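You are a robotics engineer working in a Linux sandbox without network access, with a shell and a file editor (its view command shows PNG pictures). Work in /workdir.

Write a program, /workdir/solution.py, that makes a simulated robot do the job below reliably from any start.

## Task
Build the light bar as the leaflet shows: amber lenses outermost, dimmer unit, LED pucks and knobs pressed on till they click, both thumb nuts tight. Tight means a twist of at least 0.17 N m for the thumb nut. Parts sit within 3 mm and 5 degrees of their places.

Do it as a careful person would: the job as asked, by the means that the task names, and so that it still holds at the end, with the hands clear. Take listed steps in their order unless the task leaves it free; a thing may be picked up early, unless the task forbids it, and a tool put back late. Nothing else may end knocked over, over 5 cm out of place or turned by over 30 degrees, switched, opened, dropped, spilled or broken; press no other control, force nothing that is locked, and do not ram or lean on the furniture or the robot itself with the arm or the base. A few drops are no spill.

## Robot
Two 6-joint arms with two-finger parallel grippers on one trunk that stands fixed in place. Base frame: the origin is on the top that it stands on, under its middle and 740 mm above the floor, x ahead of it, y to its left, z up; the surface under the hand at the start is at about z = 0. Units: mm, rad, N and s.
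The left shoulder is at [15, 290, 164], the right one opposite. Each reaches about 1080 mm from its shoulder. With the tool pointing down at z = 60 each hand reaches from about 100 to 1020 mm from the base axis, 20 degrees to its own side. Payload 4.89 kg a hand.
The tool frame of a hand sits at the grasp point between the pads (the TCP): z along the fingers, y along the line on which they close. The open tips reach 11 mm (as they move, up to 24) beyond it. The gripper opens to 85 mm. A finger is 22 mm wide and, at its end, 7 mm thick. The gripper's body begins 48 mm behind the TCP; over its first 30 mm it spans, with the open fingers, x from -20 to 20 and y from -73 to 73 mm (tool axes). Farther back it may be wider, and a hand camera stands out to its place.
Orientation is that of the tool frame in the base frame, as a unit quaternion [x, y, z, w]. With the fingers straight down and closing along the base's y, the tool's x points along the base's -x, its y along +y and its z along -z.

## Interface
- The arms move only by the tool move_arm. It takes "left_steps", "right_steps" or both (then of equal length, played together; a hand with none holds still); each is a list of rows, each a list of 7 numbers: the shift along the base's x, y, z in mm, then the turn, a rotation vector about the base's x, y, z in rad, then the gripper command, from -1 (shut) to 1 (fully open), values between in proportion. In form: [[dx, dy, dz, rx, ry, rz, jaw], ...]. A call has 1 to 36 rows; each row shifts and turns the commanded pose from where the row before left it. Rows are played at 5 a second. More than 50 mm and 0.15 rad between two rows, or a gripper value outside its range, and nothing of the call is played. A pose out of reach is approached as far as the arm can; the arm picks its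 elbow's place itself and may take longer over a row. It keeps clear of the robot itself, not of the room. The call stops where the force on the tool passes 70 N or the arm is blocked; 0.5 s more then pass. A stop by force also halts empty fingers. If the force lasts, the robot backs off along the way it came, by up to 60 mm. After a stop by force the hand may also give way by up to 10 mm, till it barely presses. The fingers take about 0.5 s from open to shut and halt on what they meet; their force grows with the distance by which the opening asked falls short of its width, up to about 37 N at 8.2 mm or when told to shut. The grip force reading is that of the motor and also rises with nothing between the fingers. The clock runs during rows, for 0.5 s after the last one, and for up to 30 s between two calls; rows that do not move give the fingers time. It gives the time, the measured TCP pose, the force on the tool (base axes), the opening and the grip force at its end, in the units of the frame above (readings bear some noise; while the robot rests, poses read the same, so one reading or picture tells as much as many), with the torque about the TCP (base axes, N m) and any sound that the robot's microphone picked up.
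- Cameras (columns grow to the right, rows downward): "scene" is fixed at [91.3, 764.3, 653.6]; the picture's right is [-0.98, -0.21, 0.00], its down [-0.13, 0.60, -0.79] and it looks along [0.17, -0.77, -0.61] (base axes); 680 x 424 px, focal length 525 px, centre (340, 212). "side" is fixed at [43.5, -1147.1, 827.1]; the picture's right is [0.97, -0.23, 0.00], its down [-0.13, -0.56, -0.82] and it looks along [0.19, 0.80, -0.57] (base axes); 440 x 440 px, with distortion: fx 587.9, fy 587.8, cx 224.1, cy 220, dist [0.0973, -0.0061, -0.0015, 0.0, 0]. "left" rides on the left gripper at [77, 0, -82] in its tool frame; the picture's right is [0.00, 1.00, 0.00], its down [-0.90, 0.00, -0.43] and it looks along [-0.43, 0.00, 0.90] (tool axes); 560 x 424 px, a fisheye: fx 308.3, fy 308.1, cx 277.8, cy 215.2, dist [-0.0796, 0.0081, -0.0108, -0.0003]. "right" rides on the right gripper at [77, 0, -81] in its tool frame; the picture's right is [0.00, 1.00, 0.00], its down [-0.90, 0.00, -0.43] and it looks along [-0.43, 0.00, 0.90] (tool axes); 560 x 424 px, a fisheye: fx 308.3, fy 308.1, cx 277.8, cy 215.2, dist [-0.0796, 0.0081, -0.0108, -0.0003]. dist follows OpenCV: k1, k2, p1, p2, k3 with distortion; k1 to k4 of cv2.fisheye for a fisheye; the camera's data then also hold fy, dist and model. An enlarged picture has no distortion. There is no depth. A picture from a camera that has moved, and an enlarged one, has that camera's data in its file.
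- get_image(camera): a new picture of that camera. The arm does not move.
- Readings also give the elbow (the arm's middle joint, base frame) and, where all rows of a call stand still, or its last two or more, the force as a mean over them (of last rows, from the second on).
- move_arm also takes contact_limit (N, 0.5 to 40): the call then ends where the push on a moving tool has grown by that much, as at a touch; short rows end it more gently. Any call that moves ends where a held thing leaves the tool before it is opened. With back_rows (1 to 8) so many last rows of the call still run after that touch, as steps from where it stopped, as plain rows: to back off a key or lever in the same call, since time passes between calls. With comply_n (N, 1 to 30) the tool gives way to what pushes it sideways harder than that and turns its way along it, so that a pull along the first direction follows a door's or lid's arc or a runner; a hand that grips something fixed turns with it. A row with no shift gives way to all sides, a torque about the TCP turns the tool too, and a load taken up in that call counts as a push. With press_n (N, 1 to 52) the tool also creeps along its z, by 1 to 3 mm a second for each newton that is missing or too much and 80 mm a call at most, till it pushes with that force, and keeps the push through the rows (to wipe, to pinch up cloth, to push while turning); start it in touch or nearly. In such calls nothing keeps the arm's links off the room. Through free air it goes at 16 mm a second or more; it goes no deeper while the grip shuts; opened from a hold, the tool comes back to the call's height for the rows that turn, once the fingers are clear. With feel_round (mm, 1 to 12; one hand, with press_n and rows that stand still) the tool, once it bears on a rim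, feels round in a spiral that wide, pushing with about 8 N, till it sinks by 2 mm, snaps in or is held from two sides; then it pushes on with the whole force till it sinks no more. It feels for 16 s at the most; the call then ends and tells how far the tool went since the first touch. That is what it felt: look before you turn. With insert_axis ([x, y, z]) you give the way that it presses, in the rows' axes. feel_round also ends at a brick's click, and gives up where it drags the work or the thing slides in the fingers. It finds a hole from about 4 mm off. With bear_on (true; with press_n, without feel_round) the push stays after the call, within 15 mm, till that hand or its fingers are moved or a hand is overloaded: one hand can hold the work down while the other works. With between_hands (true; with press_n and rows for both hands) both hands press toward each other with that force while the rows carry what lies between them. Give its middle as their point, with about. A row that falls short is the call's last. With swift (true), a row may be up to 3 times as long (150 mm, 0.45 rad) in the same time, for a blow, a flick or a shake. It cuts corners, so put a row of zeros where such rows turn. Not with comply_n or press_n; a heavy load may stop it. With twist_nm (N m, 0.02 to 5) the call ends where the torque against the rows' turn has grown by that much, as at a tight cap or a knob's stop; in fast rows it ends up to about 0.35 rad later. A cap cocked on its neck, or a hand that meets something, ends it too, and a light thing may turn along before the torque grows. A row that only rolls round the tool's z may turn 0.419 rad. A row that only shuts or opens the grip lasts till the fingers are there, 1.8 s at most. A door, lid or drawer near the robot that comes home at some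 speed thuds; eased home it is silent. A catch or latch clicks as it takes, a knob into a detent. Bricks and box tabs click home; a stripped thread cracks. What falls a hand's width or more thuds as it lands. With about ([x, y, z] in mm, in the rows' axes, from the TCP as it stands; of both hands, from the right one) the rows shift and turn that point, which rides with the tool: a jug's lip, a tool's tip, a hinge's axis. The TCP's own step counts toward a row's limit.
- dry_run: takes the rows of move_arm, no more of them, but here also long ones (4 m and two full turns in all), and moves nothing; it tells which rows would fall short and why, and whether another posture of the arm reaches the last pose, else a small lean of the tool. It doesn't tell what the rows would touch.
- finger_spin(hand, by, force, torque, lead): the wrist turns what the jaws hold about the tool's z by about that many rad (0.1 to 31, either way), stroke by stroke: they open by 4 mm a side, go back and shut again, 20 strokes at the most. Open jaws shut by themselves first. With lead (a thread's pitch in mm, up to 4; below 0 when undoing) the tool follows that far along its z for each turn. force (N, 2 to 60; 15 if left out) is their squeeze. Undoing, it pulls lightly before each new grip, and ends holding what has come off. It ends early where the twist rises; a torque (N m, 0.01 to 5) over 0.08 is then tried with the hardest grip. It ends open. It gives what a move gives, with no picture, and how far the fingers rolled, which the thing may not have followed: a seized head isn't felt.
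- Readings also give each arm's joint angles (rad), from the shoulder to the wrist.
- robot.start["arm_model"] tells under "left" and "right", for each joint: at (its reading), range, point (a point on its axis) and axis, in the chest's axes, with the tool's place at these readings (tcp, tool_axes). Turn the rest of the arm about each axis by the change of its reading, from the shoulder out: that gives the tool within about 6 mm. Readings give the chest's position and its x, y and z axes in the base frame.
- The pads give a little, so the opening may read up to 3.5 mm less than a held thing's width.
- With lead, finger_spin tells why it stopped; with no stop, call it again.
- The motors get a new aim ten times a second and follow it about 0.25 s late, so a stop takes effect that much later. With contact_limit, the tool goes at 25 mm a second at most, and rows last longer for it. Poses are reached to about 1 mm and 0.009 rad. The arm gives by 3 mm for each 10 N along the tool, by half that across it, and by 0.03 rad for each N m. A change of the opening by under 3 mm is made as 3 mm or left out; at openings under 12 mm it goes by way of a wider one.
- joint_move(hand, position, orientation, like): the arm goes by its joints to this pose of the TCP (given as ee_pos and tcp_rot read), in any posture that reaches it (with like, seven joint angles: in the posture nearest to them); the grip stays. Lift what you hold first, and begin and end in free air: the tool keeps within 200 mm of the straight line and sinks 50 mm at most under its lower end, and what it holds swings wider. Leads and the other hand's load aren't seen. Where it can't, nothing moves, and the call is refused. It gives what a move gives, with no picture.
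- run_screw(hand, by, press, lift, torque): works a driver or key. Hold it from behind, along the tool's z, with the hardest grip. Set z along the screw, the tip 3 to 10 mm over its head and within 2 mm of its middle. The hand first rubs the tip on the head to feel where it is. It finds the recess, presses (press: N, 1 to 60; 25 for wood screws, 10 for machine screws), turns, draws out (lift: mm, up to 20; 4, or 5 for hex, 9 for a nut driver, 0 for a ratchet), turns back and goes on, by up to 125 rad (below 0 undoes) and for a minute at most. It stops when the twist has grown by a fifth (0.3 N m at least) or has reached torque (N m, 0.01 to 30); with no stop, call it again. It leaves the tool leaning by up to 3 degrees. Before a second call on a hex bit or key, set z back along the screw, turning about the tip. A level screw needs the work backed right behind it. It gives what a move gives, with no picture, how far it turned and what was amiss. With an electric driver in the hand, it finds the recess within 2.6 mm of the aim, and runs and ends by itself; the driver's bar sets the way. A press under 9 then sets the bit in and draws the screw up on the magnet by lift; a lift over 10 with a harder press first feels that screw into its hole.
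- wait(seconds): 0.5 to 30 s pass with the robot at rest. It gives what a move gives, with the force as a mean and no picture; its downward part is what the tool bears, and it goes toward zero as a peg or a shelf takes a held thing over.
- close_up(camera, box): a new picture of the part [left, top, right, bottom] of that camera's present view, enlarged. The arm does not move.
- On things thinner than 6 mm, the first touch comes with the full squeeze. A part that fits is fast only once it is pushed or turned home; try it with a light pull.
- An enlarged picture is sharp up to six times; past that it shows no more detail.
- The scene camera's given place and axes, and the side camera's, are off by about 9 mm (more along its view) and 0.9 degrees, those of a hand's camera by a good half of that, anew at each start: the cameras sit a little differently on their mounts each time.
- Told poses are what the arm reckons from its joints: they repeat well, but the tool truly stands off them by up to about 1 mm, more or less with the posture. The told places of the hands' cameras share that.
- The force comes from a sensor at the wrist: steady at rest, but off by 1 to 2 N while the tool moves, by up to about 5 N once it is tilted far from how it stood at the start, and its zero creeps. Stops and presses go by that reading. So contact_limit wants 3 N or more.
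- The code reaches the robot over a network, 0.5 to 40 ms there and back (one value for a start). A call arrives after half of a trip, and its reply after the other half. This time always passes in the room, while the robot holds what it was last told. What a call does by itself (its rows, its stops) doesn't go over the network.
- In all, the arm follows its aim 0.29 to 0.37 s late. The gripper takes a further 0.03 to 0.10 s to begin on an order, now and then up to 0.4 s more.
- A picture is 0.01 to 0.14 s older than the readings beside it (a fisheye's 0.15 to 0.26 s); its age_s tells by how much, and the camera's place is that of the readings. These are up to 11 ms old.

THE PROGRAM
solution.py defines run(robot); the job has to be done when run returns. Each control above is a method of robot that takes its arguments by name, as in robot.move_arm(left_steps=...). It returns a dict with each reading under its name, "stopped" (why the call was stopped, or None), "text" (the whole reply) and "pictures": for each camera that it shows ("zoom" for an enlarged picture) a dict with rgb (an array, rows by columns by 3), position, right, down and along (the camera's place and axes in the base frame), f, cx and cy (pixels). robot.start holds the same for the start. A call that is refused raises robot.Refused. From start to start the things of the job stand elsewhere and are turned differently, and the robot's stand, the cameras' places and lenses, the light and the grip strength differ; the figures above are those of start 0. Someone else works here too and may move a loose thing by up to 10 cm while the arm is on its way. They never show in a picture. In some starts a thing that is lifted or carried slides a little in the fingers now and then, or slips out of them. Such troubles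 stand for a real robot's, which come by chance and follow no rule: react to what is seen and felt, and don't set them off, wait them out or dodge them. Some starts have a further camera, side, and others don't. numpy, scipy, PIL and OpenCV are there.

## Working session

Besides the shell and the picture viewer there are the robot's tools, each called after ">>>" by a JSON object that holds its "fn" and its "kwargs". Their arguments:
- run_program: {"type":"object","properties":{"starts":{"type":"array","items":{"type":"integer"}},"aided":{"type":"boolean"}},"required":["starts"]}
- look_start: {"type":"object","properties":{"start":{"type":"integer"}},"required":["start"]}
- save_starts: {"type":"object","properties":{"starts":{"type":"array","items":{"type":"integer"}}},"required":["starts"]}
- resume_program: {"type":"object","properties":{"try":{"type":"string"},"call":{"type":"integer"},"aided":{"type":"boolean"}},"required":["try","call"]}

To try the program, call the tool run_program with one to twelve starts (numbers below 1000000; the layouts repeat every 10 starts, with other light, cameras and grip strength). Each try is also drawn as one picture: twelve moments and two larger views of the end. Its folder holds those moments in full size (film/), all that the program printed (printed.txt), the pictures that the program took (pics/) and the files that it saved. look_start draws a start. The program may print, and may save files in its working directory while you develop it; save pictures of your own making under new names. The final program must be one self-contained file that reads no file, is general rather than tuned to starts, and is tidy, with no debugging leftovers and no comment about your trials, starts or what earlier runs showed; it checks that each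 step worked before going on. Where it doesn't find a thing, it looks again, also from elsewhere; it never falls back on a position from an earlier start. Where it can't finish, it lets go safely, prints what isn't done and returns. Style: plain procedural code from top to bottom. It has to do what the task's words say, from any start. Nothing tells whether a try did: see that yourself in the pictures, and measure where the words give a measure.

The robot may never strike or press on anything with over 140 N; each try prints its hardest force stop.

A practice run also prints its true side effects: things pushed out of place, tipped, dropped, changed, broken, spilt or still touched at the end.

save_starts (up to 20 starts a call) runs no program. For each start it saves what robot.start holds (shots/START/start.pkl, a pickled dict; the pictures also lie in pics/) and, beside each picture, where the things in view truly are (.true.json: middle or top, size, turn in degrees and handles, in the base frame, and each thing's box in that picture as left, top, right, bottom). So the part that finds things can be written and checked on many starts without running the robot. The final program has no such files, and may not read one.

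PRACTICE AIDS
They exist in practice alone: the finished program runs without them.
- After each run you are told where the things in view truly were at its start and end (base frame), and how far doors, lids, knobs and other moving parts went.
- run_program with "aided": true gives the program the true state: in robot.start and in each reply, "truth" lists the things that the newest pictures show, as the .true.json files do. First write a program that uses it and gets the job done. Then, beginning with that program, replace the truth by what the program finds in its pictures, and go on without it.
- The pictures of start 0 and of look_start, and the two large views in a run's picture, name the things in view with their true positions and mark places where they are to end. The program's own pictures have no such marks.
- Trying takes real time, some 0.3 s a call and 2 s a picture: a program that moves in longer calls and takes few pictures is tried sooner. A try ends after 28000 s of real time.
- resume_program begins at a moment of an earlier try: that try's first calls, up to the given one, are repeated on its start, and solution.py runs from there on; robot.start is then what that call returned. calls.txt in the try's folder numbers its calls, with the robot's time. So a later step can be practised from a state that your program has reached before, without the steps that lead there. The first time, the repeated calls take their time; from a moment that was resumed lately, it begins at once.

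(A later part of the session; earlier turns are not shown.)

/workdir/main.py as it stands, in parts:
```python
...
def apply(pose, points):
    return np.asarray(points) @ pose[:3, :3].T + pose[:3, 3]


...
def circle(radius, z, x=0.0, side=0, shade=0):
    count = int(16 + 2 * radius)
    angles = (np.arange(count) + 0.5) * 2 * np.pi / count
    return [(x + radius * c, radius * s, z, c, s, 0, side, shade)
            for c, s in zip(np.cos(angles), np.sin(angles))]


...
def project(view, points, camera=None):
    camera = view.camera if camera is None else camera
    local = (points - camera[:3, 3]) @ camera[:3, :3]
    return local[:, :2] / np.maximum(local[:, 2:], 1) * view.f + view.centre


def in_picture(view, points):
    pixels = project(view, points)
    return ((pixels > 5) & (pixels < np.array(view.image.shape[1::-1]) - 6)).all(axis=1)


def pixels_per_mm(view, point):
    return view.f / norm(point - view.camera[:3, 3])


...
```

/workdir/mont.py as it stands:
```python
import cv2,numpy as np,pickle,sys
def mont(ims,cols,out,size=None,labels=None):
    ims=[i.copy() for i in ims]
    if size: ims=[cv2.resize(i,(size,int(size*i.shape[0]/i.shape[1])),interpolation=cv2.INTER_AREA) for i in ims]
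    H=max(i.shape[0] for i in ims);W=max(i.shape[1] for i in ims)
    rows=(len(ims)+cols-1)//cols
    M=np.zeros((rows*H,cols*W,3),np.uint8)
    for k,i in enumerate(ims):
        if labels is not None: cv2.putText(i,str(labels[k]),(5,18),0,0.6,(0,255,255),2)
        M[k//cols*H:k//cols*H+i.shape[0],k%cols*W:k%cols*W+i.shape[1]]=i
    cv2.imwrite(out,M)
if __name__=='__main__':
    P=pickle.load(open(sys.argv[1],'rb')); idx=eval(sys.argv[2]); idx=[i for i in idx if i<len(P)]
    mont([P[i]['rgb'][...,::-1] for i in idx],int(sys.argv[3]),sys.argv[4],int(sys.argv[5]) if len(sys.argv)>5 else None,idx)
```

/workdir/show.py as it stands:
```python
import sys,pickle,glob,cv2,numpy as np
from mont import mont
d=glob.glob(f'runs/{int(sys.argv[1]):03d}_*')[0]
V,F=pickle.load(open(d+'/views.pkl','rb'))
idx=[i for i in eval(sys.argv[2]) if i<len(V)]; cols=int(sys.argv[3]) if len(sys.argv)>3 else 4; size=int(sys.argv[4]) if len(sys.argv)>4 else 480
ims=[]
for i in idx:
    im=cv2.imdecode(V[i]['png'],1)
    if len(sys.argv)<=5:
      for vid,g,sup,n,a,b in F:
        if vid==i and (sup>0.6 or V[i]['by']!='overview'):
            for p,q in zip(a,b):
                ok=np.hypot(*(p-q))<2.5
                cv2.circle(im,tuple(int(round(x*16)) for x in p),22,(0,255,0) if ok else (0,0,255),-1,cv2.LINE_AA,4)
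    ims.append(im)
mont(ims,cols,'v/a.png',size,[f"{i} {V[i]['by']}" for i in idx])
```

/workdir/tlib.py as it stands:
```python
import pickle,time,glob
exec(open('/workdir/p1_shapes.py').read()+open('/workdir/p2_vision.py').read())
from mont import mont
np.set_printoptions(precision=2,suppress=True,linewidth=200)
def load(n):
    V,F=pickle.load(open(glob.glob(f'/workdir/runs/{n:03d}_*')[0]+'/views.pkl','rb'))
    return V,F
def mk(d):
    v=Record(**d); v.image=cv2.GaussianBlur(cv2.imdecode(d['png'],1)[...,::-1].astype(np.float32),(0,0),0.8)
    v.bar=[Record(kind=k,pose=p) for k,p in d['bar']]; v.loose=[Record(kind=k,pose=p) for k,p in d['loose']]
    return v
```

View /workdir/start0/pics/000_scene.png

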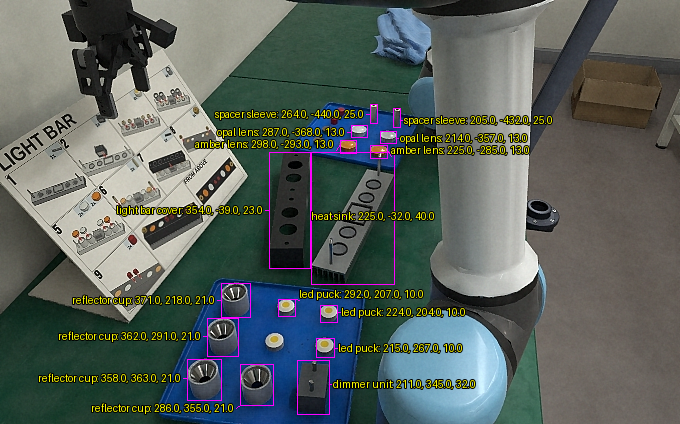

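```bash
cd /workdir && grep -n "> install" runs/012_start0/printed.txt; sed -n '/> install  cover/,$p' runs/012_start0/printed.txt | grep -v "move [lr] 1  " | cut -c1-300 | head -220
```

```text
59:> install  dimmer unit@0.0 #50
133:> install  LED puck@104.0 #114
231:> install  LED puck@56.0 #198
305:> install  LED puck@-56.0 #248
372:> install  LED puck@-104.0 #291
448:> install  reflector cup@104.0 #363
506:> install  reflector cup@56.0 #398
564:> install  reflector cup@-56.0 #453
621:> install  reflector cup@-104.0 #488
679:> install  amber lens@104.0 #524
738:> install  amber lens@-104.0 #560
797:> install  opal lens@56.0 #616
855:> install  opal lens@-56.0 #671
909:> install  spacer sleeve@141.0 #744
965:> install  spacer sleeve@-141.0 #842
1027:> install  cover@0.0 #902
1087:> install  thumb nut@141.0 #940
1149:> install  thumb nut@-141.0 #979
1215:> install  knob@15.0 #1022
1285:> install  knob@-15.0 #1066
> install  cover@0.0 #902
  > pick  cover[355.22, -40.02, -0.81, 103.2, 0.0] #902
    > plan_grasp  right cover[355.22, -40.02, -0.81, 103.2, 0.0] #902
    < plan_grasp (0.00,0.00) 
    #904 t910.9 move r 12  [355.3, -40.0, 131.7] F [-0.5, -1.5, -1.4] T [0.21, -0.07, -0.01] w 68.4 
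    > look_at_part  right cover[355.22, -40.02, -0.81, 103.2, 0.0] #904
      fit v110 cover 1 sup 1.00/379 [ 0.62 -0.17 -0.13] [-0.13  0.24  0.  ] res 0.11
      fit v110 cover 1 sup 0.25/377 [ 0.52  1.55 -0.03] [ 0.19  0.03 -0.33] res 0.57
      fit v110 cover 1 sup 1.00/379 [-1.13 -6.06 -0.13] [-0.13  0.24  1.91] res 0.11
    < look_at_part True 
    #908 t916.4 move r 13 {'contact_limit': 6} [355.2, -39.0, 69.0] F [0.1, -0.9, -0.9] T [0.14, 0.01, 0.0] w 68.4 
    > align  right [355.24, -39.37, 69.51, 103.2, 180.0] #908
    < align True (array([ 0.26,  0.07, -0.71]), array([ 3.13, -2.48,  0.59]))
    #913 t923.2 move r 13 {'contact_limit': 4} [355.3, -39.1, 36.3] F [-0.2, -1.3, -0.7] T [0.19, -0.02, 0.01] w 68.4 
    #914 t924.6 move r 3  [355.1, -39.0, 36.4] F [0.0, 0.1, -0.8] T [-0.12, 0.03, -0.04] w 55.9 
    > look_at_held  #914
      fit v111 cover 1 sup 0.80/169 [ 0.89 -0.17  0.09] [-0.31  0.47  0.04] res 0.20
    < look_at_held True (array([-0.24, -0.3 , 37.25]), array([-0.54,  0.22]))
    #917 t927.0 move r 3  [356.0, -38.9, 42.5] F [-0.2, -0.9, -2.7] T [0.13, -0.02, 0.0] w 55.9 
    #918 t928.7 move r 5  [354.7, -39.2, 132.1] F [0.2, -1.1, -2.5] T [0.17, 0.04, -0.01] w 55.9 
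  < pick True 
  > lower_onto_seat  cover@0.0 #918
    > plan_placing  cover@0.0 #918
    < plan_placing -0.00 
    #920 t930.5 move r 6  [325.1, -45.2, 131.8] F [0.2, -1.1, -2.4] T [0.18, 0.04, 0.01] w 55.9 
    > look_at_bar  right [226.27, -32.4, 23.84] #920
      fit v112 heat sink 16 sup 0.69/502 [ 0.45  0.07 -0.62] [-0.31 -0.87 -0.14] res 0.39
    < look_at_bar v112 [227.06, -32.47, -0.78, 83.1, 0.88]
    > look_at_held  #922
      fit v113 cover 1 sup 0.69/169 [ 0.02 -0.23  0.14] [ 0.03 -0.2   0.01] res 0.23
    < look_at_held True (array([-0.35, -0.51, 37.11]), array([-0.34,  0.19]))
    #925 t934.4 move r 4  [226.7, -32.3, 131.6] F [0.1, -1.2, -2.5] T [0.19, 0.01, 0.0] w 55.9 
    #926 t937.4 move r 12 {'contact_limit': 6} [226.6, -32.1, 76.5] F [0.2, -0.8, -1.7] T [0.13, 0.02, 0.01] w 55.9 
    > look_at_held  #926
      fit v114 cover 1 sup 0.74/174 [0.11 0.3  0.19] [-0.02  0.04 -0.01] res 0.19
    < look_at_held True (array([-0.44, -0.22, 36.92]), array([-0.38,  0.21]))
    > align  right [226.55, -33.0, 75.13, 83.09, 179.57] #928
    < align True (array([-0.45, -0.4 , -0.33]), array([ 1.47, -3.32, -5.37]))
    #934 t946.5 move r 20 {'contact_limit': 4} [225.9, -33.0, 63.8] F [0.4, -1.2, -1.9] T [0.2, 0.05, 0.0] w 55.9 stopped in row 15 (right hand): the force on the tool changed by as much as was asked; the commanded pose now lies on the row's line, as far along as the tool got
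  < lower_onto_seat 3.67 
  #935 t948.4 move r 3  [225.9, -33.1, 63.7] F [0.1, -1.1, -1.4] T [0.17, 0.02, 0.0] w 68.4 
  #936 t949.6 move r 3  [226.1, -33.2, 69.9] F [-0.2, -1.1, -1.4] T [0.17, -0.02, 0.0] w 68.4 
  #937 t950.9 move r 3  [225.9, -33.1, 123.4] F [0.0, -1.5, -1.9] T [0.23, 0.01, -0.01] w 68.4 
  > inspect  right cover@0.0 #937
    #938 t952.4 move r 3  [225.9, -33.1, 123.4] F [0.1, -1.4, -2.0] T [0.21, 0.02, -0.01] w 85.1 
    > look_at_bar  right [226.72, -32.33, 46.22] (cover[226.72, -32.33, 23.22, 83.1, 0.0]) #938
      fit v115 heat sink None
    < look_at_bar None [227.06, -32.47, -0.78, 83.1, 0.88]
  < inspect True 
< install True 
> install  thumb nut@141.0 #940
  > pick  thumb nut[362.46, -354.33, 4.51, 90.0, 0.0] #940
    > plan_grasp  right thumb nut[362.46, -354.33, 4.51, 90.0, 0.0] #940
    < plan_grasp (-1.05,0.00) 
    #942 t957.2 move r 15  [361.7, -354.5, 120.8] F [0.3, -0.8, -1.2] T [0.12, 0.04, 0.0] w 36.5 
    > look_at_part  right thumb nut[362.46, -354.33, 4.51, 90.0, 0.0] #942
      fit v116 thumb nut 1 sup 0.98/62 [-0.44  0.75  2.63] [-0.06 -0.01  0.  ] res 0.13
    < look_at_part True 
    #946 t962.9 move r 15 {'contact_limit': 6} [362.5, -354.7, 45.7] F [0.0, -1.4, -1.1] T [0.22, 0.02, 0.01] w 36.5 
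    > align  right [362.11, -354.36, 45.89, 30.0, 180.0] #946
    < align True (array([ 0.19,  0.56, -0.29]), array([-1.41, -2.45,  0.31]))
    #952 t969.1 move r 6 {'contact_limit': 4} [361.7, -354.8, 32.7] F [0.2, -0.9, -1.2] T [0.14, 0.03, 0.01] w 36.5 
    #953 t970.5 move r 3  [361.8, -354.8, 32.7] F [-0.2, -0.7, -1.0] T [0.11, -0.04, 0.01] w 23.9 
    > look_at_held  #953
      fit v117 thumb nut 1 sup 1.00/54 [-0.11 -0.64  0.63] [-0.59  0.04 -0.  ] res 0.48
    < look_at_held True (array([-0.44, -0.63, 24.92]), array([0.12, 0.87]))
    #956 t972.9 move r 3  [361.8, -354.9, 39.3] F [-0.3, -1.6, -2.2] T [0.24, -0.03, -0.02] w 23.9 
    #957 t974.6 move r 5  [361.6, -354.8, 119.4] F [0.1, -1.1, -2.4] T [0.18, 0.03, -0.02] w 23.9 
  < pick True 
  > lower_onto_seat  thumb nut@141.0 #957
    > plan_placing  thumb nut@141.0 #957
    < plan_placing 1.05 
    #959 t979.5 move r 20  [242.9, 107.1, 119.8] F [0.0, -1.0, -2.0] T [0.15, 0.0, 0.0] w 23.9 
    > look_at_bar  right [243.67, 107.64, 68.65] #959
      fit v118 heat sink 17 sup 0.75/121 [ 0.37 -0.53  3.08] [-0.34  0.25 -0.04] res 0.26
    < look_at_bar v118 [227.02, -33.4, 3.21, 83.06, 0.88]
    > look_at_held  #961
      fit v119 thumb nut 1 sup 0.96/55 [-0.16 -0.04 -0.71] [-0.42 -0.05  0.  ] res 0.61
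    < look_at_held True (array([-0.29, -0.75, 25.62]), array([0.17, 1.28]))
    #965 t983.8 move r 3 {'contact_limit': 6} [243.7, 106.6, 110.4] F [0.1, -1.1, -1.7] T [0.16, 0.02, 0.0] w 23.9 
    > look_at_held  #965
      fit v120 thumb nut 1 sup 0.96/55 [0.2  0.35 0.11] [-0.23 -0.    0.  ] res 0.49
    < look_at_held True (array([-0.49, -0.43, 25.52]), array([0.17, 1.51]))
    > align  right [244.03, 106.39, 109.25, 83.08, 178.48] #967
    < align True (array([-0.33,  0.21, -0.05]), array([ 1.27, -1.15, -2.41]))
    #969 t987.8 move r 17 {'contact_limit': 4} [243.4, 107.0, 104.2] F [-0.5, 1.0, -1.0] T [0.23, 0.02, 0.02] w 23.6 stopped in row 8 (right hand): the force on the tool changed by as much as was asked; the commanded pose now lies on the row's line, as far along as the tool got
  < lower_onto_seat 6.95 
  > tighten  #969
    #970 t1051.4 fing r 0 {'by': 31, 'force': 20, 'torque': 0.25, 'lead': 1.0} [242.8, 108.7, 101.4] F [0.3, -1.0, -1.8] T [0.16, 0.05, 0.0] w 35.3 fingers rolled: 18.85|strokes: 7
    #971 t1112.9 fing r 0 {'by': 31, 'force': 20, 'torque': 0.25, 'lead': 1.0} [241.9, 108.2, 100.2] F [-0.3, -1.1, -1.6] T [0.17, -0.03, -0.01] w 34.6 fingers rolled: 15.708|strokes: 6
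    #972 t1144.4 fing r 0 {'by': 31, 'force': 20, 'torque': 0.25, 'lead': 1.0} [241.5, 108.4, 99.7] F [-0.2, -1.0, -2.0] T [0.17, -0.03, 0.0] w 34.6 fingers rolled: 3.508|strokes: 4|stopped: the twist at the wrist rose to the torque asked for
    #973 t1156.2 fing r 0 {'by': 31, 'force': 20, 'torque': 0.25, 'lead': 1.0} [241.5, 108.6, 99.7] F [0.0, -0.6, -1.9] T [0.09, 0.0, -0.01] w 34.6 fingers rolled: 0.0|strokes: 2|stopped: the twist at the wrist rose to the torque asked for
  < tighten True 
  #974 t1157.7 move r 3  [241.5, 108.6, 99.7] F [0.0, -0.7, -1.8] T [0.11, -0.01, -0.01] w 46.4 
  #975 t1158.9 move r 3  [241.8, 108.5, 105.3] F [0.2, -1.5, -2.1] T [0.23, 0.04, -0.01] w 46.4 
  > inspect  right thumb nut@141.0 #976
    #977 t1161.5 move r 3  [241.4, 108.4, 123.7] F [0.4, -1.1, -1.6] T [0.17, 0.07, -0.01] w 85.1 
    > look_at_bar  right [243.83, 106.84, 76.73] (thumb nut[243.83, 106.84, 71.73, 83.06, 0.0]) #977
      fit v121 heat sink 17 sup 0.82/168 [-2.45 -0.01 -2.29] [ 0.22 -0.02  0.42] res 0.24
    < look_at_bar v121 [225.65, -33.26, 0.38, 83.48, 0.75]
    fit v121 thumb nut 1 sup 0.94/62 [0.65 0.61 4.29] [-0.37 -0.38  0.  ] res 0.10
  < inspect True 
< install True 
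> install  thumb nut@-141.0 #979
  > pick  thumb nut[369.56, -298.54, 4.52, 90.0, 0.0] #979
    > plan_grasp  right thumb nut[369.56, -298.54, 4.52, 90.0, 0.0] #979
    < plan_grasp (-1.05,0.00) 
    #981 t1167.0 move r 18  [368.9, -298.2, 119.5] F [-0.1, -0.4, -2.0] T [0.07, 0.0, -0.01] w 36.5 
    > look_at_part  right thumb nut[369.56, -298.54, 4.52, 90.0, 0.0] #981
      fit v122 thumb nut 1 sup 1.00/62 [-0.38  0.85  2.69] [-0.1  -0.01  0.  ] res 0.14
    < look_at_part True 
    #985 t1172.6 move r 15 {'contact_limit': 6} [369.1, -299.7, 46.2] F [0.4, -1.2, -1.6] T [0.19, 0.05, 0.0] w 36.5 
    > align  right [369.52, -298.93, 45.95, 30.0, 180.0] #985
    < align True (array([ 0.48, -0.47, -0.15]), array([ 5.79,  1.55, -6.  ]))
    #991 t1178.8 move r 6 {'contact_limit': 4} [369.2, -299.0, 33.0] F [0.1, -0.9, -1.9] T [0.15, 0.03, 0.0] w 36.5 
    #992 t1180.3 move r 3  [369.2, -299.0, 32.9] F [0.2, -0.9, -1.9] T [0.13, 0.03, 0.0] w 23.6 
    > look_at_held  #992
      fit v123 thumb nut 1 sup 1.00/52 [-0.21 -0.36  0.78] [-0.55  0.25 -0.  ] res 0.47
    < look_at_held True (array([-0.04, -0.43, 24.92]), array([-0.3,  0.3]))
    #995 t1182.7 move r 3  [369.8, -298.7, 38.9] F [-0.1, -1.0, -2.9] T [0.16, -0.02, -0.01] w 23.6 
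    #996 t1184.3 move r 5  [368.1, -299.1, 120.1] F [0.2, -0.8, -2.4] T [0.13, 0.04, -0.01] w 23.6 
  < pick True 
  > lower_onto_seat  thumb nut@-141.0 #996
    > plan_placing  thumb nut@-141.0 #996
    < plan_placing 0.79 
    #998 t1187.5 move r 12  [209.6, -173.2, 120.5] F [0.3, -1.1, -2.3] T [0.18, 0.05, 0.0] w 23.6 
    > look_at_bar  right [209.38, -173.15, 71.31] #998
      fit v124 heat sink 18 sup 0.94/90 [-1.03  0.34 -1.49] [ 0.05 -0.47 -0.2 ] res 0.15
    < look_at_bar v124 [225.69, -32.92, -0.86, 83.28, 1.14]
    > look_at_held  #1000
      fit v125 thumb nut 1 sup 0.98/54 [ 0.12 -0.03 -0.91] [-0.44 -0.59  0.  ] res 0.61
    < look_at_held True (array([-0.25, -0.54, 25.82]), array([0.29, 0.73]))
    #1004 t1192.0 move r 3 {'contact_limit': 6} [208.9, -173.3, 108.7] F [-0.2, -1.0, -2.4] T [0.15, -0.03, -0.01] w 23.6 
    > look_at_held  #1004
      fit v126 thumb nut 1 sup 0.98/54 [0.04 0.02 0.06] [-0.32 -0.01 -0.  ] res 0.66
    < look_at_held True (array([-0.29, -0.57, 25.76]), array([0.3 , 1.06]))
    > align  right [208.58, -172.88, 107.58, 68.43, 178.9] #1006
    < align True (array([0.12, 0.58, 0.82]), array([-1.97, -4.71,  3.82]))
    #1012 t1199.1 move r 17 {'contact_limit': 4} [208.4, -172.3, 104.7] F [0.5, -1.1, -1.6] T [0.17, 0.08, 0.0] w 23.6 stopped in row 6 (right hand): the force on the tool changed by as much as was asked; the commanded pose now lies on the row's line, as far along as the tool got
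  < lower_onto_seat 9.12 
  > tighten  #1012
    #1013 t1261.8 fing r 0 {'by': 31, 'force': 20, 'torque': 0.25, 'lead': 1.0} [207.8, -171.5, 100.3] F [-0.5, -0.6, -2.0] T [0.11, -0.07, -0.01] w 35.3 fingers rolled: 19.024|strokes: 7
    #1014 t1321.5 fing r 0 {'by': 31, 'force': 20, 'torque': 0.25, 'lead': 1.0} [205.8, -171.6, 98.7] F [-0.2, -0.2, -1.9] T [0.04, -0.01, 0.0] w 34.6 fingers rolled: 15.708|strokes: 6
    #1015 t1354.4 fing r 0 {'by': 31, 'force': 20, 'torque': 0.25, 'lead': 1.0} [205.6, -172.1, 97.6] F [-0.8, -0.4, -1.4] T [0.05, -0.1, -0.01] w 34.6 fingers rolled: 3.508|strokes: 4|stopped: the twist at the wrist rose to the torque asked for
    #1016 t1365.7 fing r 0 {'by': 31, 'force': 20, 'torque': 0.25, 'lead': 1.0} [205.7, -172.1, 97.5] F [-0.6, -0.5, -1.7] T [0.07, -0.08, -0.01] w 34.6 fingers rolled: 0.0|strokes: 2|stopped: the twist at the wrist rose to the torque asked for
  < tighten True 
  #1017 t1367.2 move r 3  [205.7, -172.1, 97.4] F [-0.9, -0.2, -1.6] T [0.03, -0.13, 0.0] w 46.4 
  #1018 t1368.5 move r 3  [205.5, -172.2, 103.2] F [-0.5, -0.4, -1.6] T [0.06, -0.07, 0.0] w 46.4 
  > inspect  right thumb nut@-141.0 #1019
    #1020 t1370.8 move r 3  [205.2, -172.3, 123.7] F [-0.7, -0.5, -1.8] T [0.07, -0.1, -0.01] w 85.1 
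    > look_at_bar  right [208.72, -172.77, 74.81] (thumb nut[208.72, -172.77, 69.81, 83.28, 0.0]) #1020
      fit v127 heat sink 18 sup 0.99/152 [-3.91 -1.08 -0.39] [ 0.28  0.03 -0.45] res 0.21
    < look_at_bar v127 [222.85, -33.77, -0.58, 82.82, 1.04]
    fit v127 thumb nut 1 sup 0.94/62 [0.28 0.44 4.34] [-0.7   0.02  0.  ] res 0.06
  < inspect True 
< install True 
> install  knob@15.0 #1022
  > pick  knob[357.3, -408.49, 4.25, 90.0, 0.0] #1022
    > plan_grasp  right knob[357.3, -408.49, 4.25, 90.0, 0.0] #1022
    < plan_grasp (-1.31,0.00) 
    #1024 t1375.2 move r 12  [357.5, -408.3, 122.0] F [-0.7, -0.4, -1.1] T [0.04, -0.08, -0.01] w 29.6 
    > look_at_part  right knob[357.3, -408.49, 4.25, 90.0, 0.0] #1024
      fit v128 knob 1 sup 0.92/49 [0.02 0.33 1.28] [0.44 0.18 0.  ] res 0.21
      fit v128 knob 1 sup 0.29/49 [-0.67 -0.17  0.68] [-0.02  0.01  0.  ] res 0.72
      fit v128 knob 1 sup 0.18/49 [ 0.09 -0.07  0.04] [ 0.04 -0.    0.  ] res 0.93
    < look_at_part True 
    #1028 t1380.9 move r 15 {'contact_limit': 6} [355.9, -408.4, 48.4] F [-0.4, -0.4, -1.3] T [0.06, -0.04, 0.0] w 29.6 
    > align  right [356.97, -408.47, 48.49, 15.0, 180.0] #1028
    < align True (array([ 0.03,  0.27, -0.29]), array([-1.72, -2.24,  1.06]))
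    #1030 t1383.8 move r 7 {'contact_limit': 4} [356.7, -408.6, 33.3] F [-0.9, -0.5, -1.5] T [0.07, -0.12, 0.0] w 29.6 
    #1031 t1385.3 move r 3  [356.8, -408.5, 33.3] F [-0.5, -0.1, -1.0] T [0.01, -0.08, 0.02] w 17.9 
    > look_at_held  #1031
      fit v129 knob 1 sup 0.97/40 [-0.49 -0.22  0.07] [-0.21  1.42  0.  ] res 0.34
    < look_at_held True (array([ 0.36, -0.47, 27.7 ]), array([-1.01,  0.61]))
    #1034 t1387.6 move r 3  [356.8, -408.1, 39.6] F [-0.9, -0.3, -1.8] T [0.05, -0.12, -0.02] w 17.9 
    #1035 t1389.3 move r 5  [356.4, -408.5, 122.3] F [-0.4, -0.6, -2.2] T [0.09, -0.05, 0.0] w 17.9 
  < pick True 
  > lower_onto_seat  knob@15.0 #1035
    > plan_placing  knob@15.0 #1035
    < plan_placing 1.31 
    #1037 t1393.7 move r 18  [223.9, -19.1, 122.5] F [-0.5, -0.3, -1.8] T [0.06, -0.07, 0.01] w 17.9 
    > look_at_bar  right [223.8, -18.74, 70.4] #1037
      fit v130 heat sink 19 sup 0.92/110 [ 0.43 -0.08  0.11] [-0.48  0.05 -0.2 ] res 0.15
    < look_at_bar v130 [223.16, -34.45, -0.34, 82.63, 1.16]
    > look_at_held  #1039
      fit v131 knob 1 sup 0.90/42 [-0.06  0.19 -0.71] [-0.13  0.13  0.  ] res 0.30
    < look_at_held True (array([ 0.46, -0.31, 28.4 ]), array([-1.14,  0.74]))
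    #1043 t1398.0 move r 3 {'contact_limit': 6} [224.2, -19.0, 111.6] F [-0.1, -0.1, -1.9] T [0.01, 0.0, 0.01] w 17.9 
    > look_at_held  #1043
      fit v132 knob 1 sup 0.97/40 [-0.26  0.01 -0.03] [-0.16  0.07 -0.  ] res 0.32
    < look_at_held True (array([ 0.74, -0.32, 28.43]), array([-1.22,  0.9 ]))
    > align  right [224.36, -18.78, 110.95, 82.59, 178.49] #1045
    < align True (array([-0.16, -0.32,  0.75]), array([ 0.42, -0.2 , -2.15]))
    #1047 t1403.4 move r 17 {'contact_limit': 4} [224.3, -18.8, 101.7] F [-0.1, 0.1, -0.7] T [0.01, -0.01, 0.02] w 17.9 stopped in row 14 (right hand): the force on the tool changed by as much as was asked; the commanded pose now lies on the row's line, as far along as the tool got
  < lower_onto_seat 2.75 
  #1048 t1404.8 move r 3  [224.3, -18.8, 101.7] F [-0.2, -0.4, -1.6] T [0.06, -0.01, 0.02] w 30.4 
  #1049 t1406.1 move r 3  [224.3, -18.8, 107.6] F [-0.2, -0.4, -2.0] T [0.07, -0.01, 0.0] w 30.4 
  > press_home  right knob@15.0 #1050
    #1052 t1408.5 move r 3  [224.2, -19.1, 122.8] F [-0.2, -0.2, -1.5] T [0.03, 0.0, -0.01] w 0.0 
    #1053 t1410.3 move r 6  [224.4, -18.6, 124.9] F [-0.2, -0.4, -2.0] T [0.06, -0.02, -0.01] w 0.0 
    #1054 t1411.4 move r 2 {'contact_limit': 6} [224.7, -19.3, 119.3] F [-0.3, -0.2, -1.8] T [0.03, -0.04, -0.01] w 0.0 
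    > align  right [224.22, -18.9, 118.01, 82.63, 180.0] #1054
    < align True (array([-0.12, -0.5 , -0.41]), array([-1.14,  4.32,  1.32]))
    #1060 t1418.2 move r 13 {'contact_limit': 4} [224.7, -19.0, 110.9] F [-0.5, -0.2, -0.8] T [0.05, -0.05, 0.02] w 0.0 stopped in row 10 (right hand): the force on the tool changed by as much as was asked; the commanded pose now lies on the row's line, as far along as the tool got
    #1061 t1421.3 move r 12 {'press_n': 34} [225.2, -18.3, 109.4] F [-3.4, -6.5, 33.0] T [-0.12, -0.01, 0.08] w 0.0 heard: snap
    #1062 t1422.6 move r 3  [225.1, -18.2, 109.5] F [-1.2, -3.8, 19.1] T [-0.04, -0.02, 0.01] w 0.0 
  < press_home False 
  > inspect  right knob@15.0 #1063
    #1064 t1425.3 move r 3  [224.4, -19.6, 115.4] F [-0.2, -0.3, -2.1] T [0.05, -0.02, -0.01] w 85.1 
    > look_at_bar  right [224.22, -18.9, 77.51] (knob[224.22, -18.9, 70.51, 82.63, 0.0]) #1064
      fit v133 heat sink 19 sup 0.93/155 [ 0.03  0.01 -0.13] [ 0.    0.07 -0.01] res 0.08
    < look_at_bar v133 [223.1, -34.43, -0.47, 82.63, 1.11]
    fit v133 knob 1 sup 0.86/49 [-0.89 -0.29  4.92] [-0.66 -6.65 -0.  ] res 0.12
  < inspect True 
< install True 
> install  knob@-15.0 #1066
  > pick  knob[351.01, -457.94, 4.28, 90.0, 0.0] #1066
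    > plan_grasp  right knob[351.01, -457.94, 4.28, 90.0, 0.0] #1066
    < plan_grasp (-1.57,0.00) 
    #1068 t1431.1 move r 19  [350.1, -457.6, 122.6] F [-0.6, 0.0, -1.4] T [0.02, -0.06, 0.0] w 29.6 
```

View /workdir/runs/012_start0/film.png

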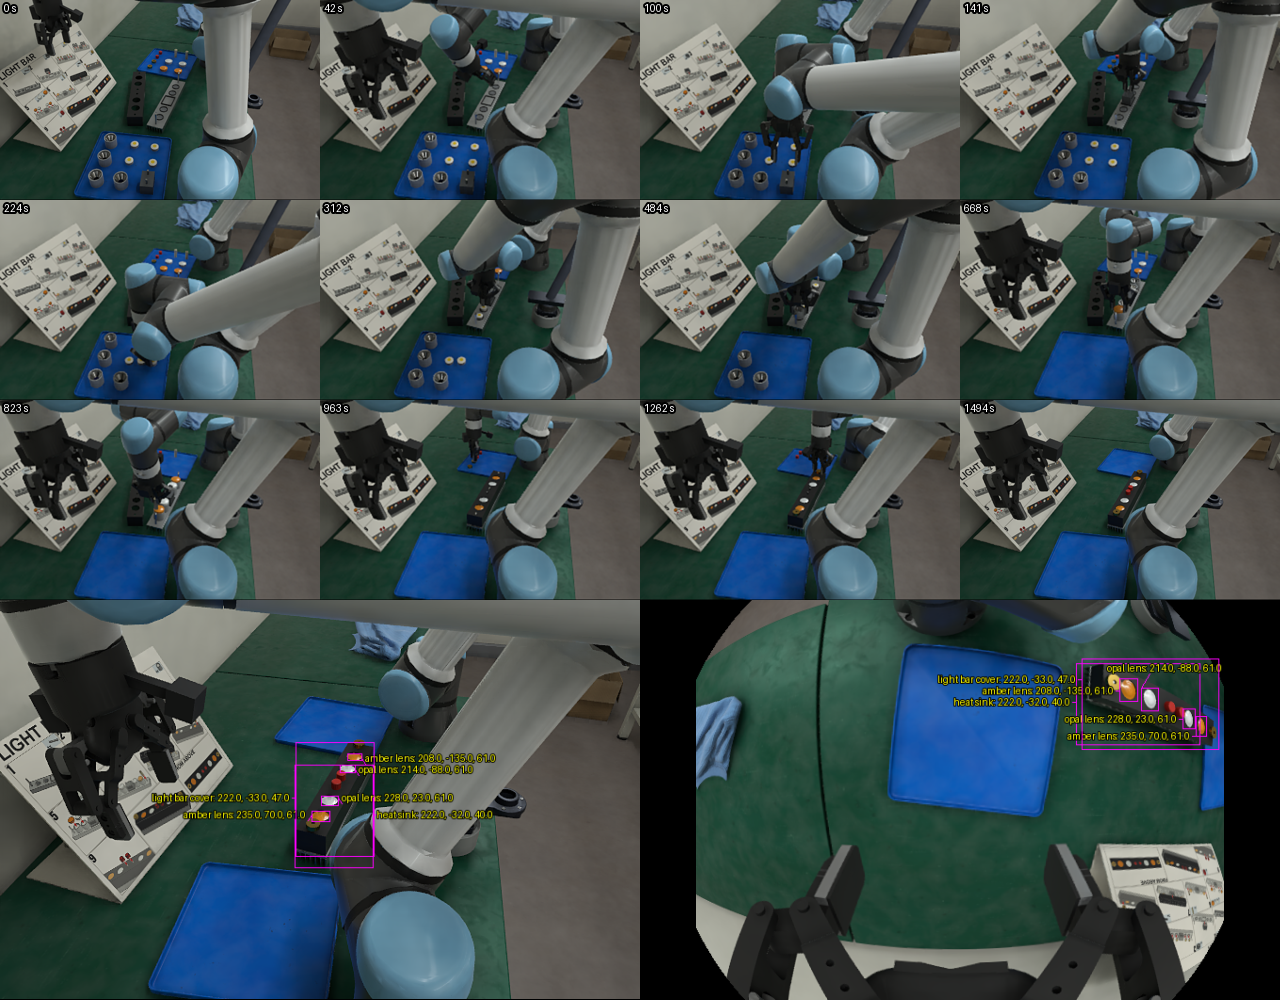

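```bash
cd /workdir && grep -n "look_at_bar v" runs/012_start0/printed.txt | tail -16 | cut -c1-90; python3 show.py 12 "[98,104,108,112,115,118,124,130,133]" 3 620 raw
```

```text
851:    < look_at_bar v91 [226.77, -32.54, 0.6, 83.2, 0.45]
884:    < look_at_bar v94 [226.9, -32.31, 0.08, 83.22, 0.96]
905:    < look_at_bar v97 [226.74, -32.24, -0.13, 83.24, 0.45]
936:    < look_at_bar v100 [226.57, -32.65, -0.3, 83.02, 0.08]
961:    < look_at_bar v103 [226.97, -32.22, -0.06, 83.13, 0.25]
997:    < look_at_bar v106 [226.87, -32.15, -0.01, 83.08, 0.28]
1023:    < look_at_bar v109 [226.25, -32.41, -0.16, 83.24, 0.06]
1059:    < look_at_bar v112 [227.06, -32.47, -0.78, 83.1, 0.88]
1118:    < look_at_bar v118 [227.02, -33.4, 3.21, 83.06, 0.88]
1145:    < look_at_bar v121 [225.65, -33.26, 0.38, 83.48, 0.75]
1180:    < look_at_bar v124 [225.69, -32.92, -0.86, 83.28, 1.14]
1211:    < look_at_bar v127 [222.85, -33.77, -0.58, 82.82, 1.04]
1244:    < look_at_bar v130 [223.16, -34.45, -0.34, 82.63, 1.16]
1281:    < look_at_bar v133 [223.1, -34.43, -0.47, 82.63, 1.11]
1318:    < look_at_bar v136 [222.97, -34.36, -0.62, 82.63, 1.07]
1359:    < look_at_bar v139 [223.28, -34.67, -0.56, 82.65, 1.15]
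```

View /workdir/v/a.png

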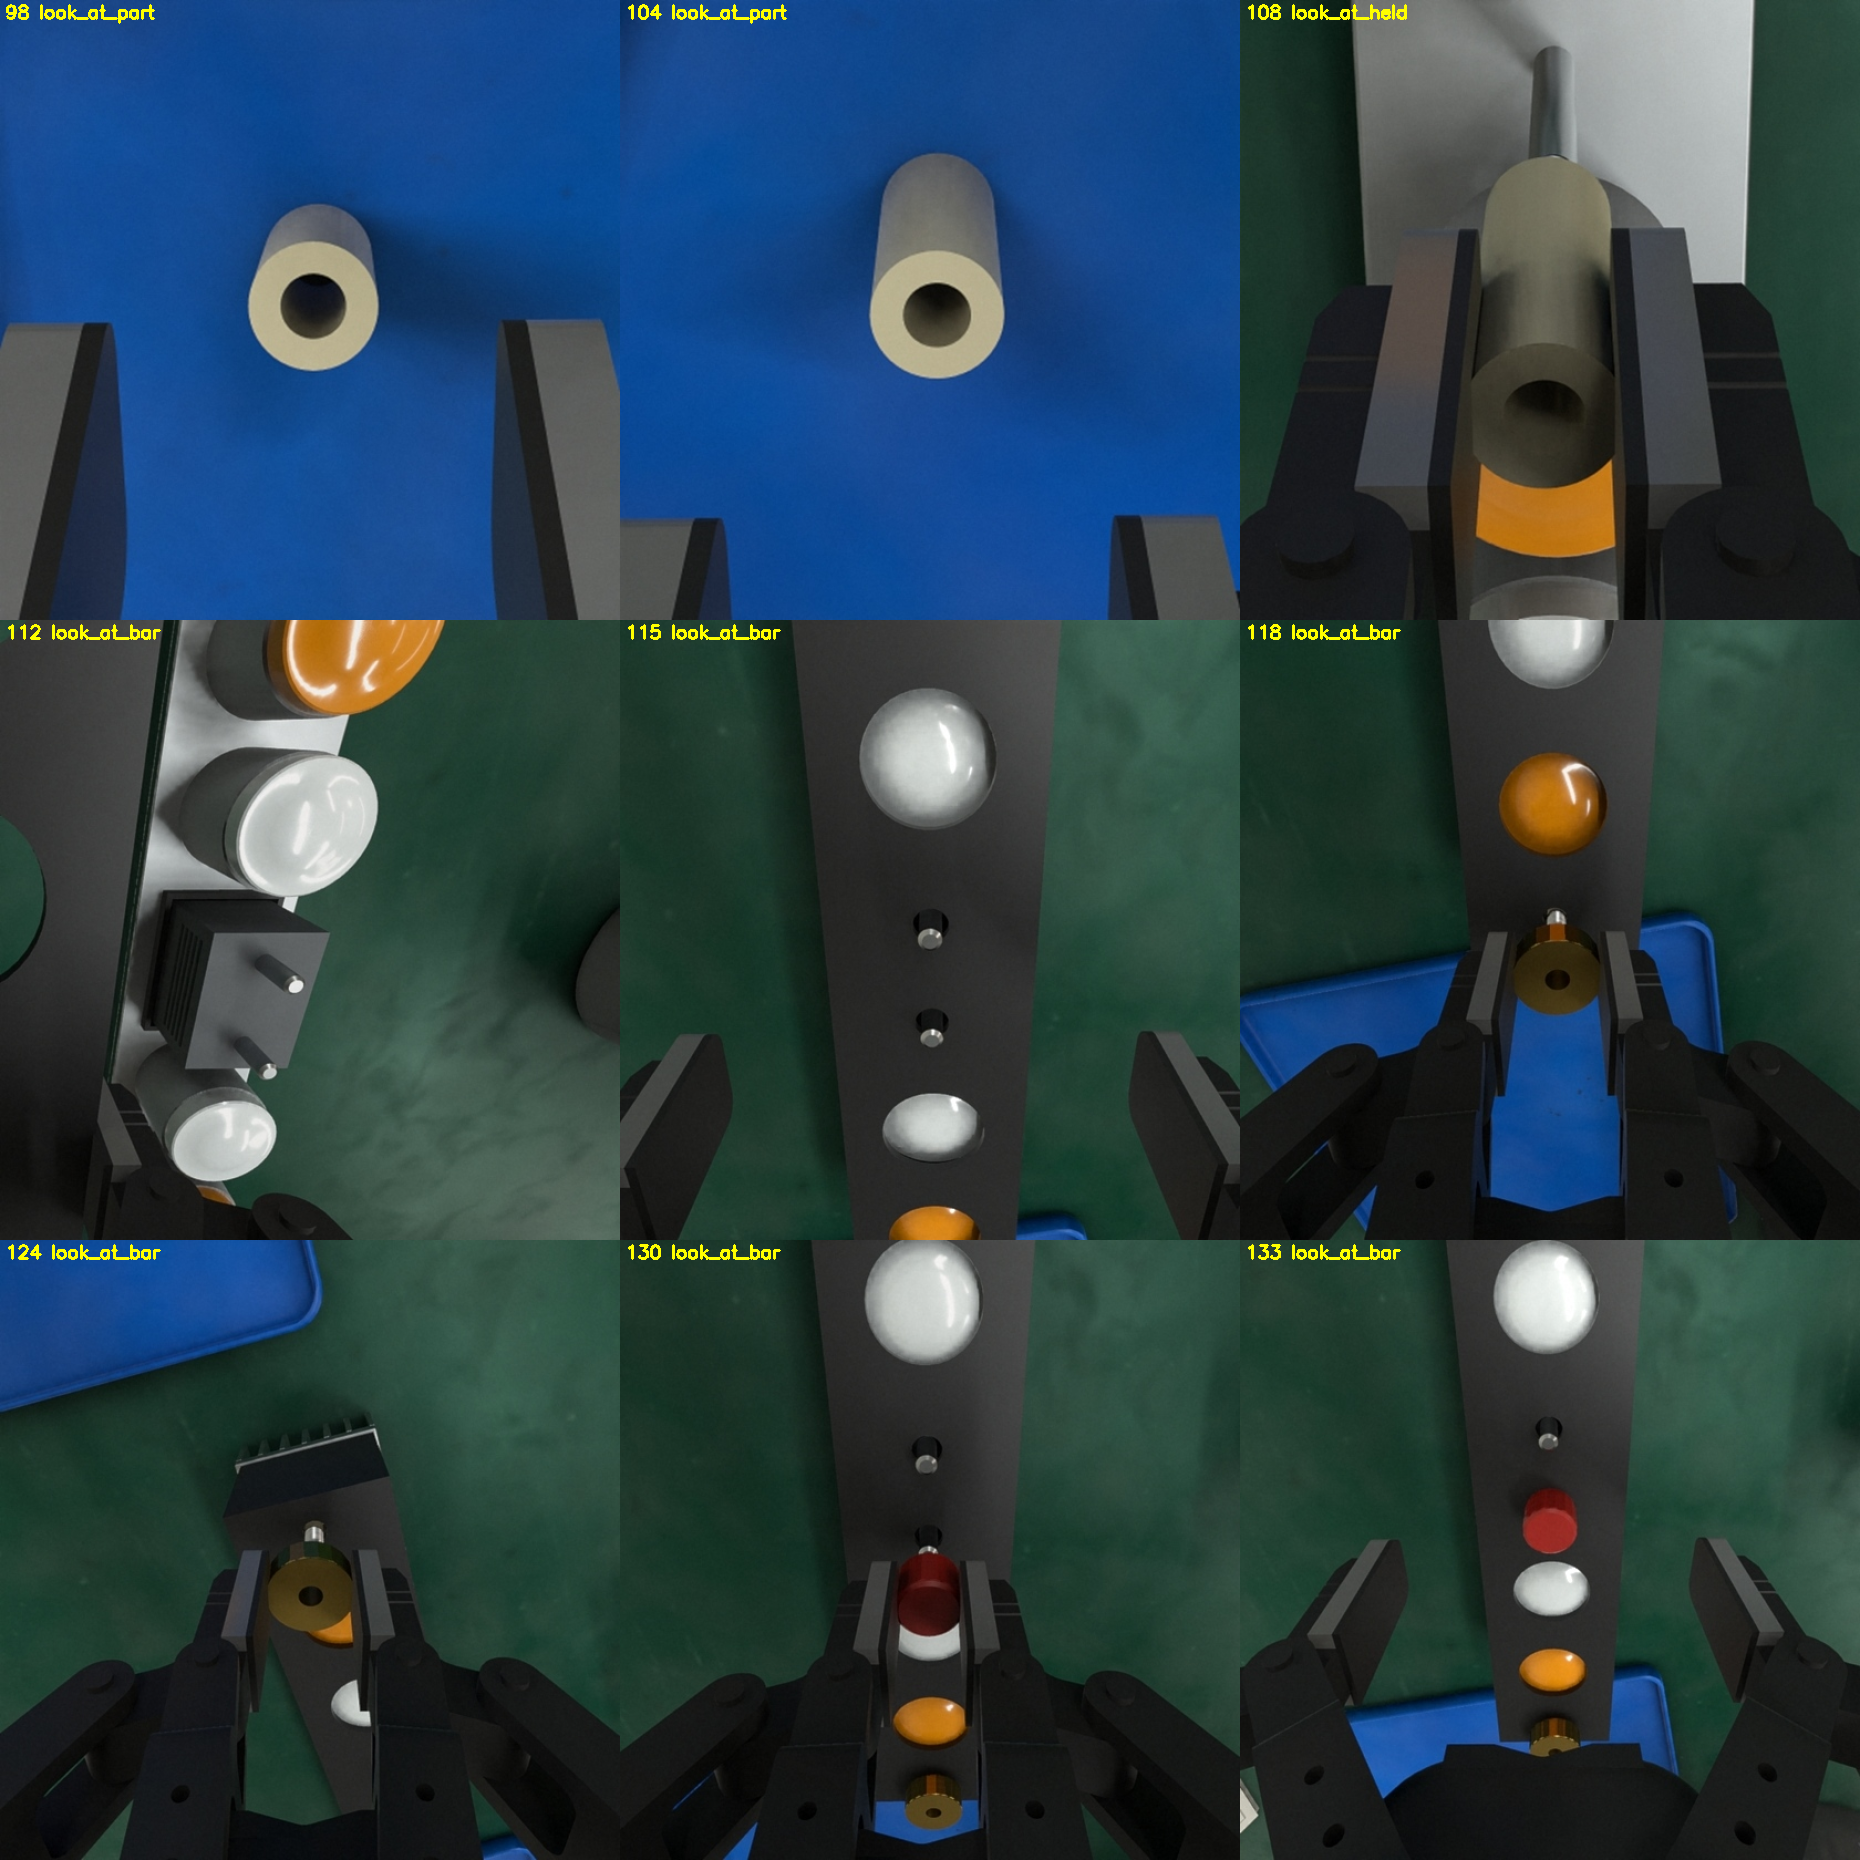

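```bash
cd /workdir && cat > t6.py <<'EOF'
from tlib import *
V,F=load(12)
ims=[];lab=[]
for i,pts in [(115,[(15,80),(-15,80)]),(133,[(-15,80)]),(112,[(15,80),(-15,80)]),(3,[(141,79),(-141,79)]),(97,[(141,79),(-141,79)]),(91,[(141,79),(-141,79),(15,80),(-15,80)]),(85,[(141,79),(-141,79),(15,80),(-15,80)]),(79,[(141,79),(-141,79)]),(73,[(141,79),(-141,79)]),(100,[(141,79)]),(106,[(-141,79)])]:
    v=mk(V[i]); 
    j=min(i+1,len(V)-1); sink=V[j]['bar'][0][1]
    im=cv2.imdecode(V[i]['png'],1)
    for x,z in pts:
        P=apply(sink,[(x,0,z)])
        if not in_picture(v,P)[0]: continue
        c=project(v,P)[0]; s=pixels_per_mm(v,P[0]); k=300/(16*s)
        M=np.array([[k,0,150-k*c[0]],[0,k,150-k*c[1]]])
        w=cv2.warpAffine(im,M,(300,300),flags=cv2.INTER_CUBIC)
        for r,dz in ((2,0),(3,-1)):
            q=project(v,apply(sink,np.array(circle(r,z+dz,x))[:,:3]))@M[:,:2].T+M[:,2]
            for p in q: cv2.circle(w,tuple(int(t) for t in p),1,(0,0,255),-1)
        ims.append(w); lab.append(f'{i} {x} {s:.1f}')
mont(ims,6,'v/a.png',300,lab)
EOF
python3 t6.py
```

```text
(no output)
```

View /workdir/v/a.png

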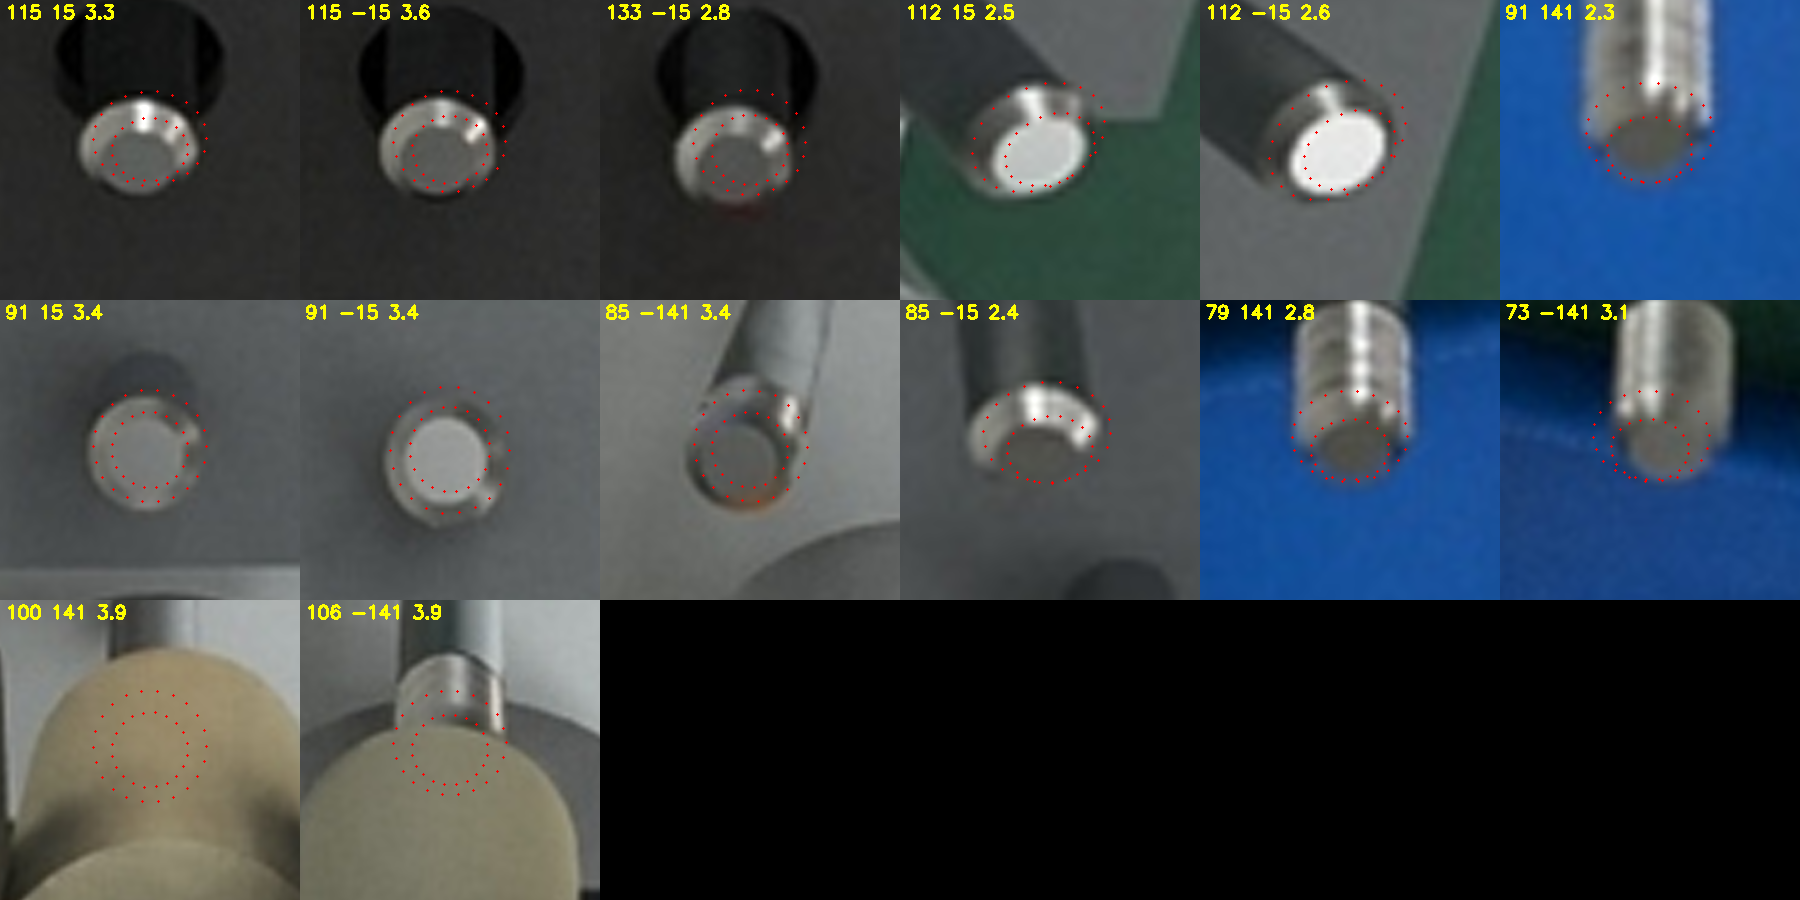

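```bash
cd /workdir && ls shots | tr '\n' ' '; python3 - <<'EOF'
import json,glob,numpy as np,pickle
for s in sorted(glob.glob('shots/*'),key=lambda p:int(p.split('/')[1])):
    T={}
    for f in glob.glob(s+'/pics/*.true.json'):
        d=json.load(open(f))
        for t in (d if isinstance(d,list) else d.get('things',d)):
            T.setdefault(t['name'],t)
    k=T['heat sink']; c=T.get('light bar cover')
    if s.endswith('/0'): print(k)
    p=np.array(k.get('middle',k.get('top'))); a=np.radians(k['turn'])
    u=np.array([np.cos(a),np.sin(a)]); u*=np.sign(u[1]) if abs(u[1])>.5 else 1
    st=pickle.load(open(s+'/start.pkl','rb'))
    feet=[np.array(st['arm_model'][h]['point'][0][:2])+st['chest position'][:2] for h in('left','right')]
    print(s,p,k['turn'],'L104 %.0f R104 %.0f R141 %.0f'%(np.linalg.norm(p[:2]+104*u-feet[0]),np.linalg.norm(p[:2]-104*u-feet[1]),np.linalg.norm(p[:2]-141*u-feet[1])),c and (c['middle'],c['turn']),feet[0].round())
EOF
```

```text
0 1 10 11 12 13 14 15 16 17 18 19 2 3 4 5 6 7 8 9 {'name': 'heat sink', 'centre': [225.0, -32.0, 40.0], 'size': [312.0, 60.0, 79.0], 'yaw': -97.0, 'tilt': 0, 'foot_top_z': [0.0, 79.0], 'box': [176, 177, 209, 281]}Traceback (most recent call last):
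  File "<stdin>", line 10, in <module>
KeyError: 'turn'
```

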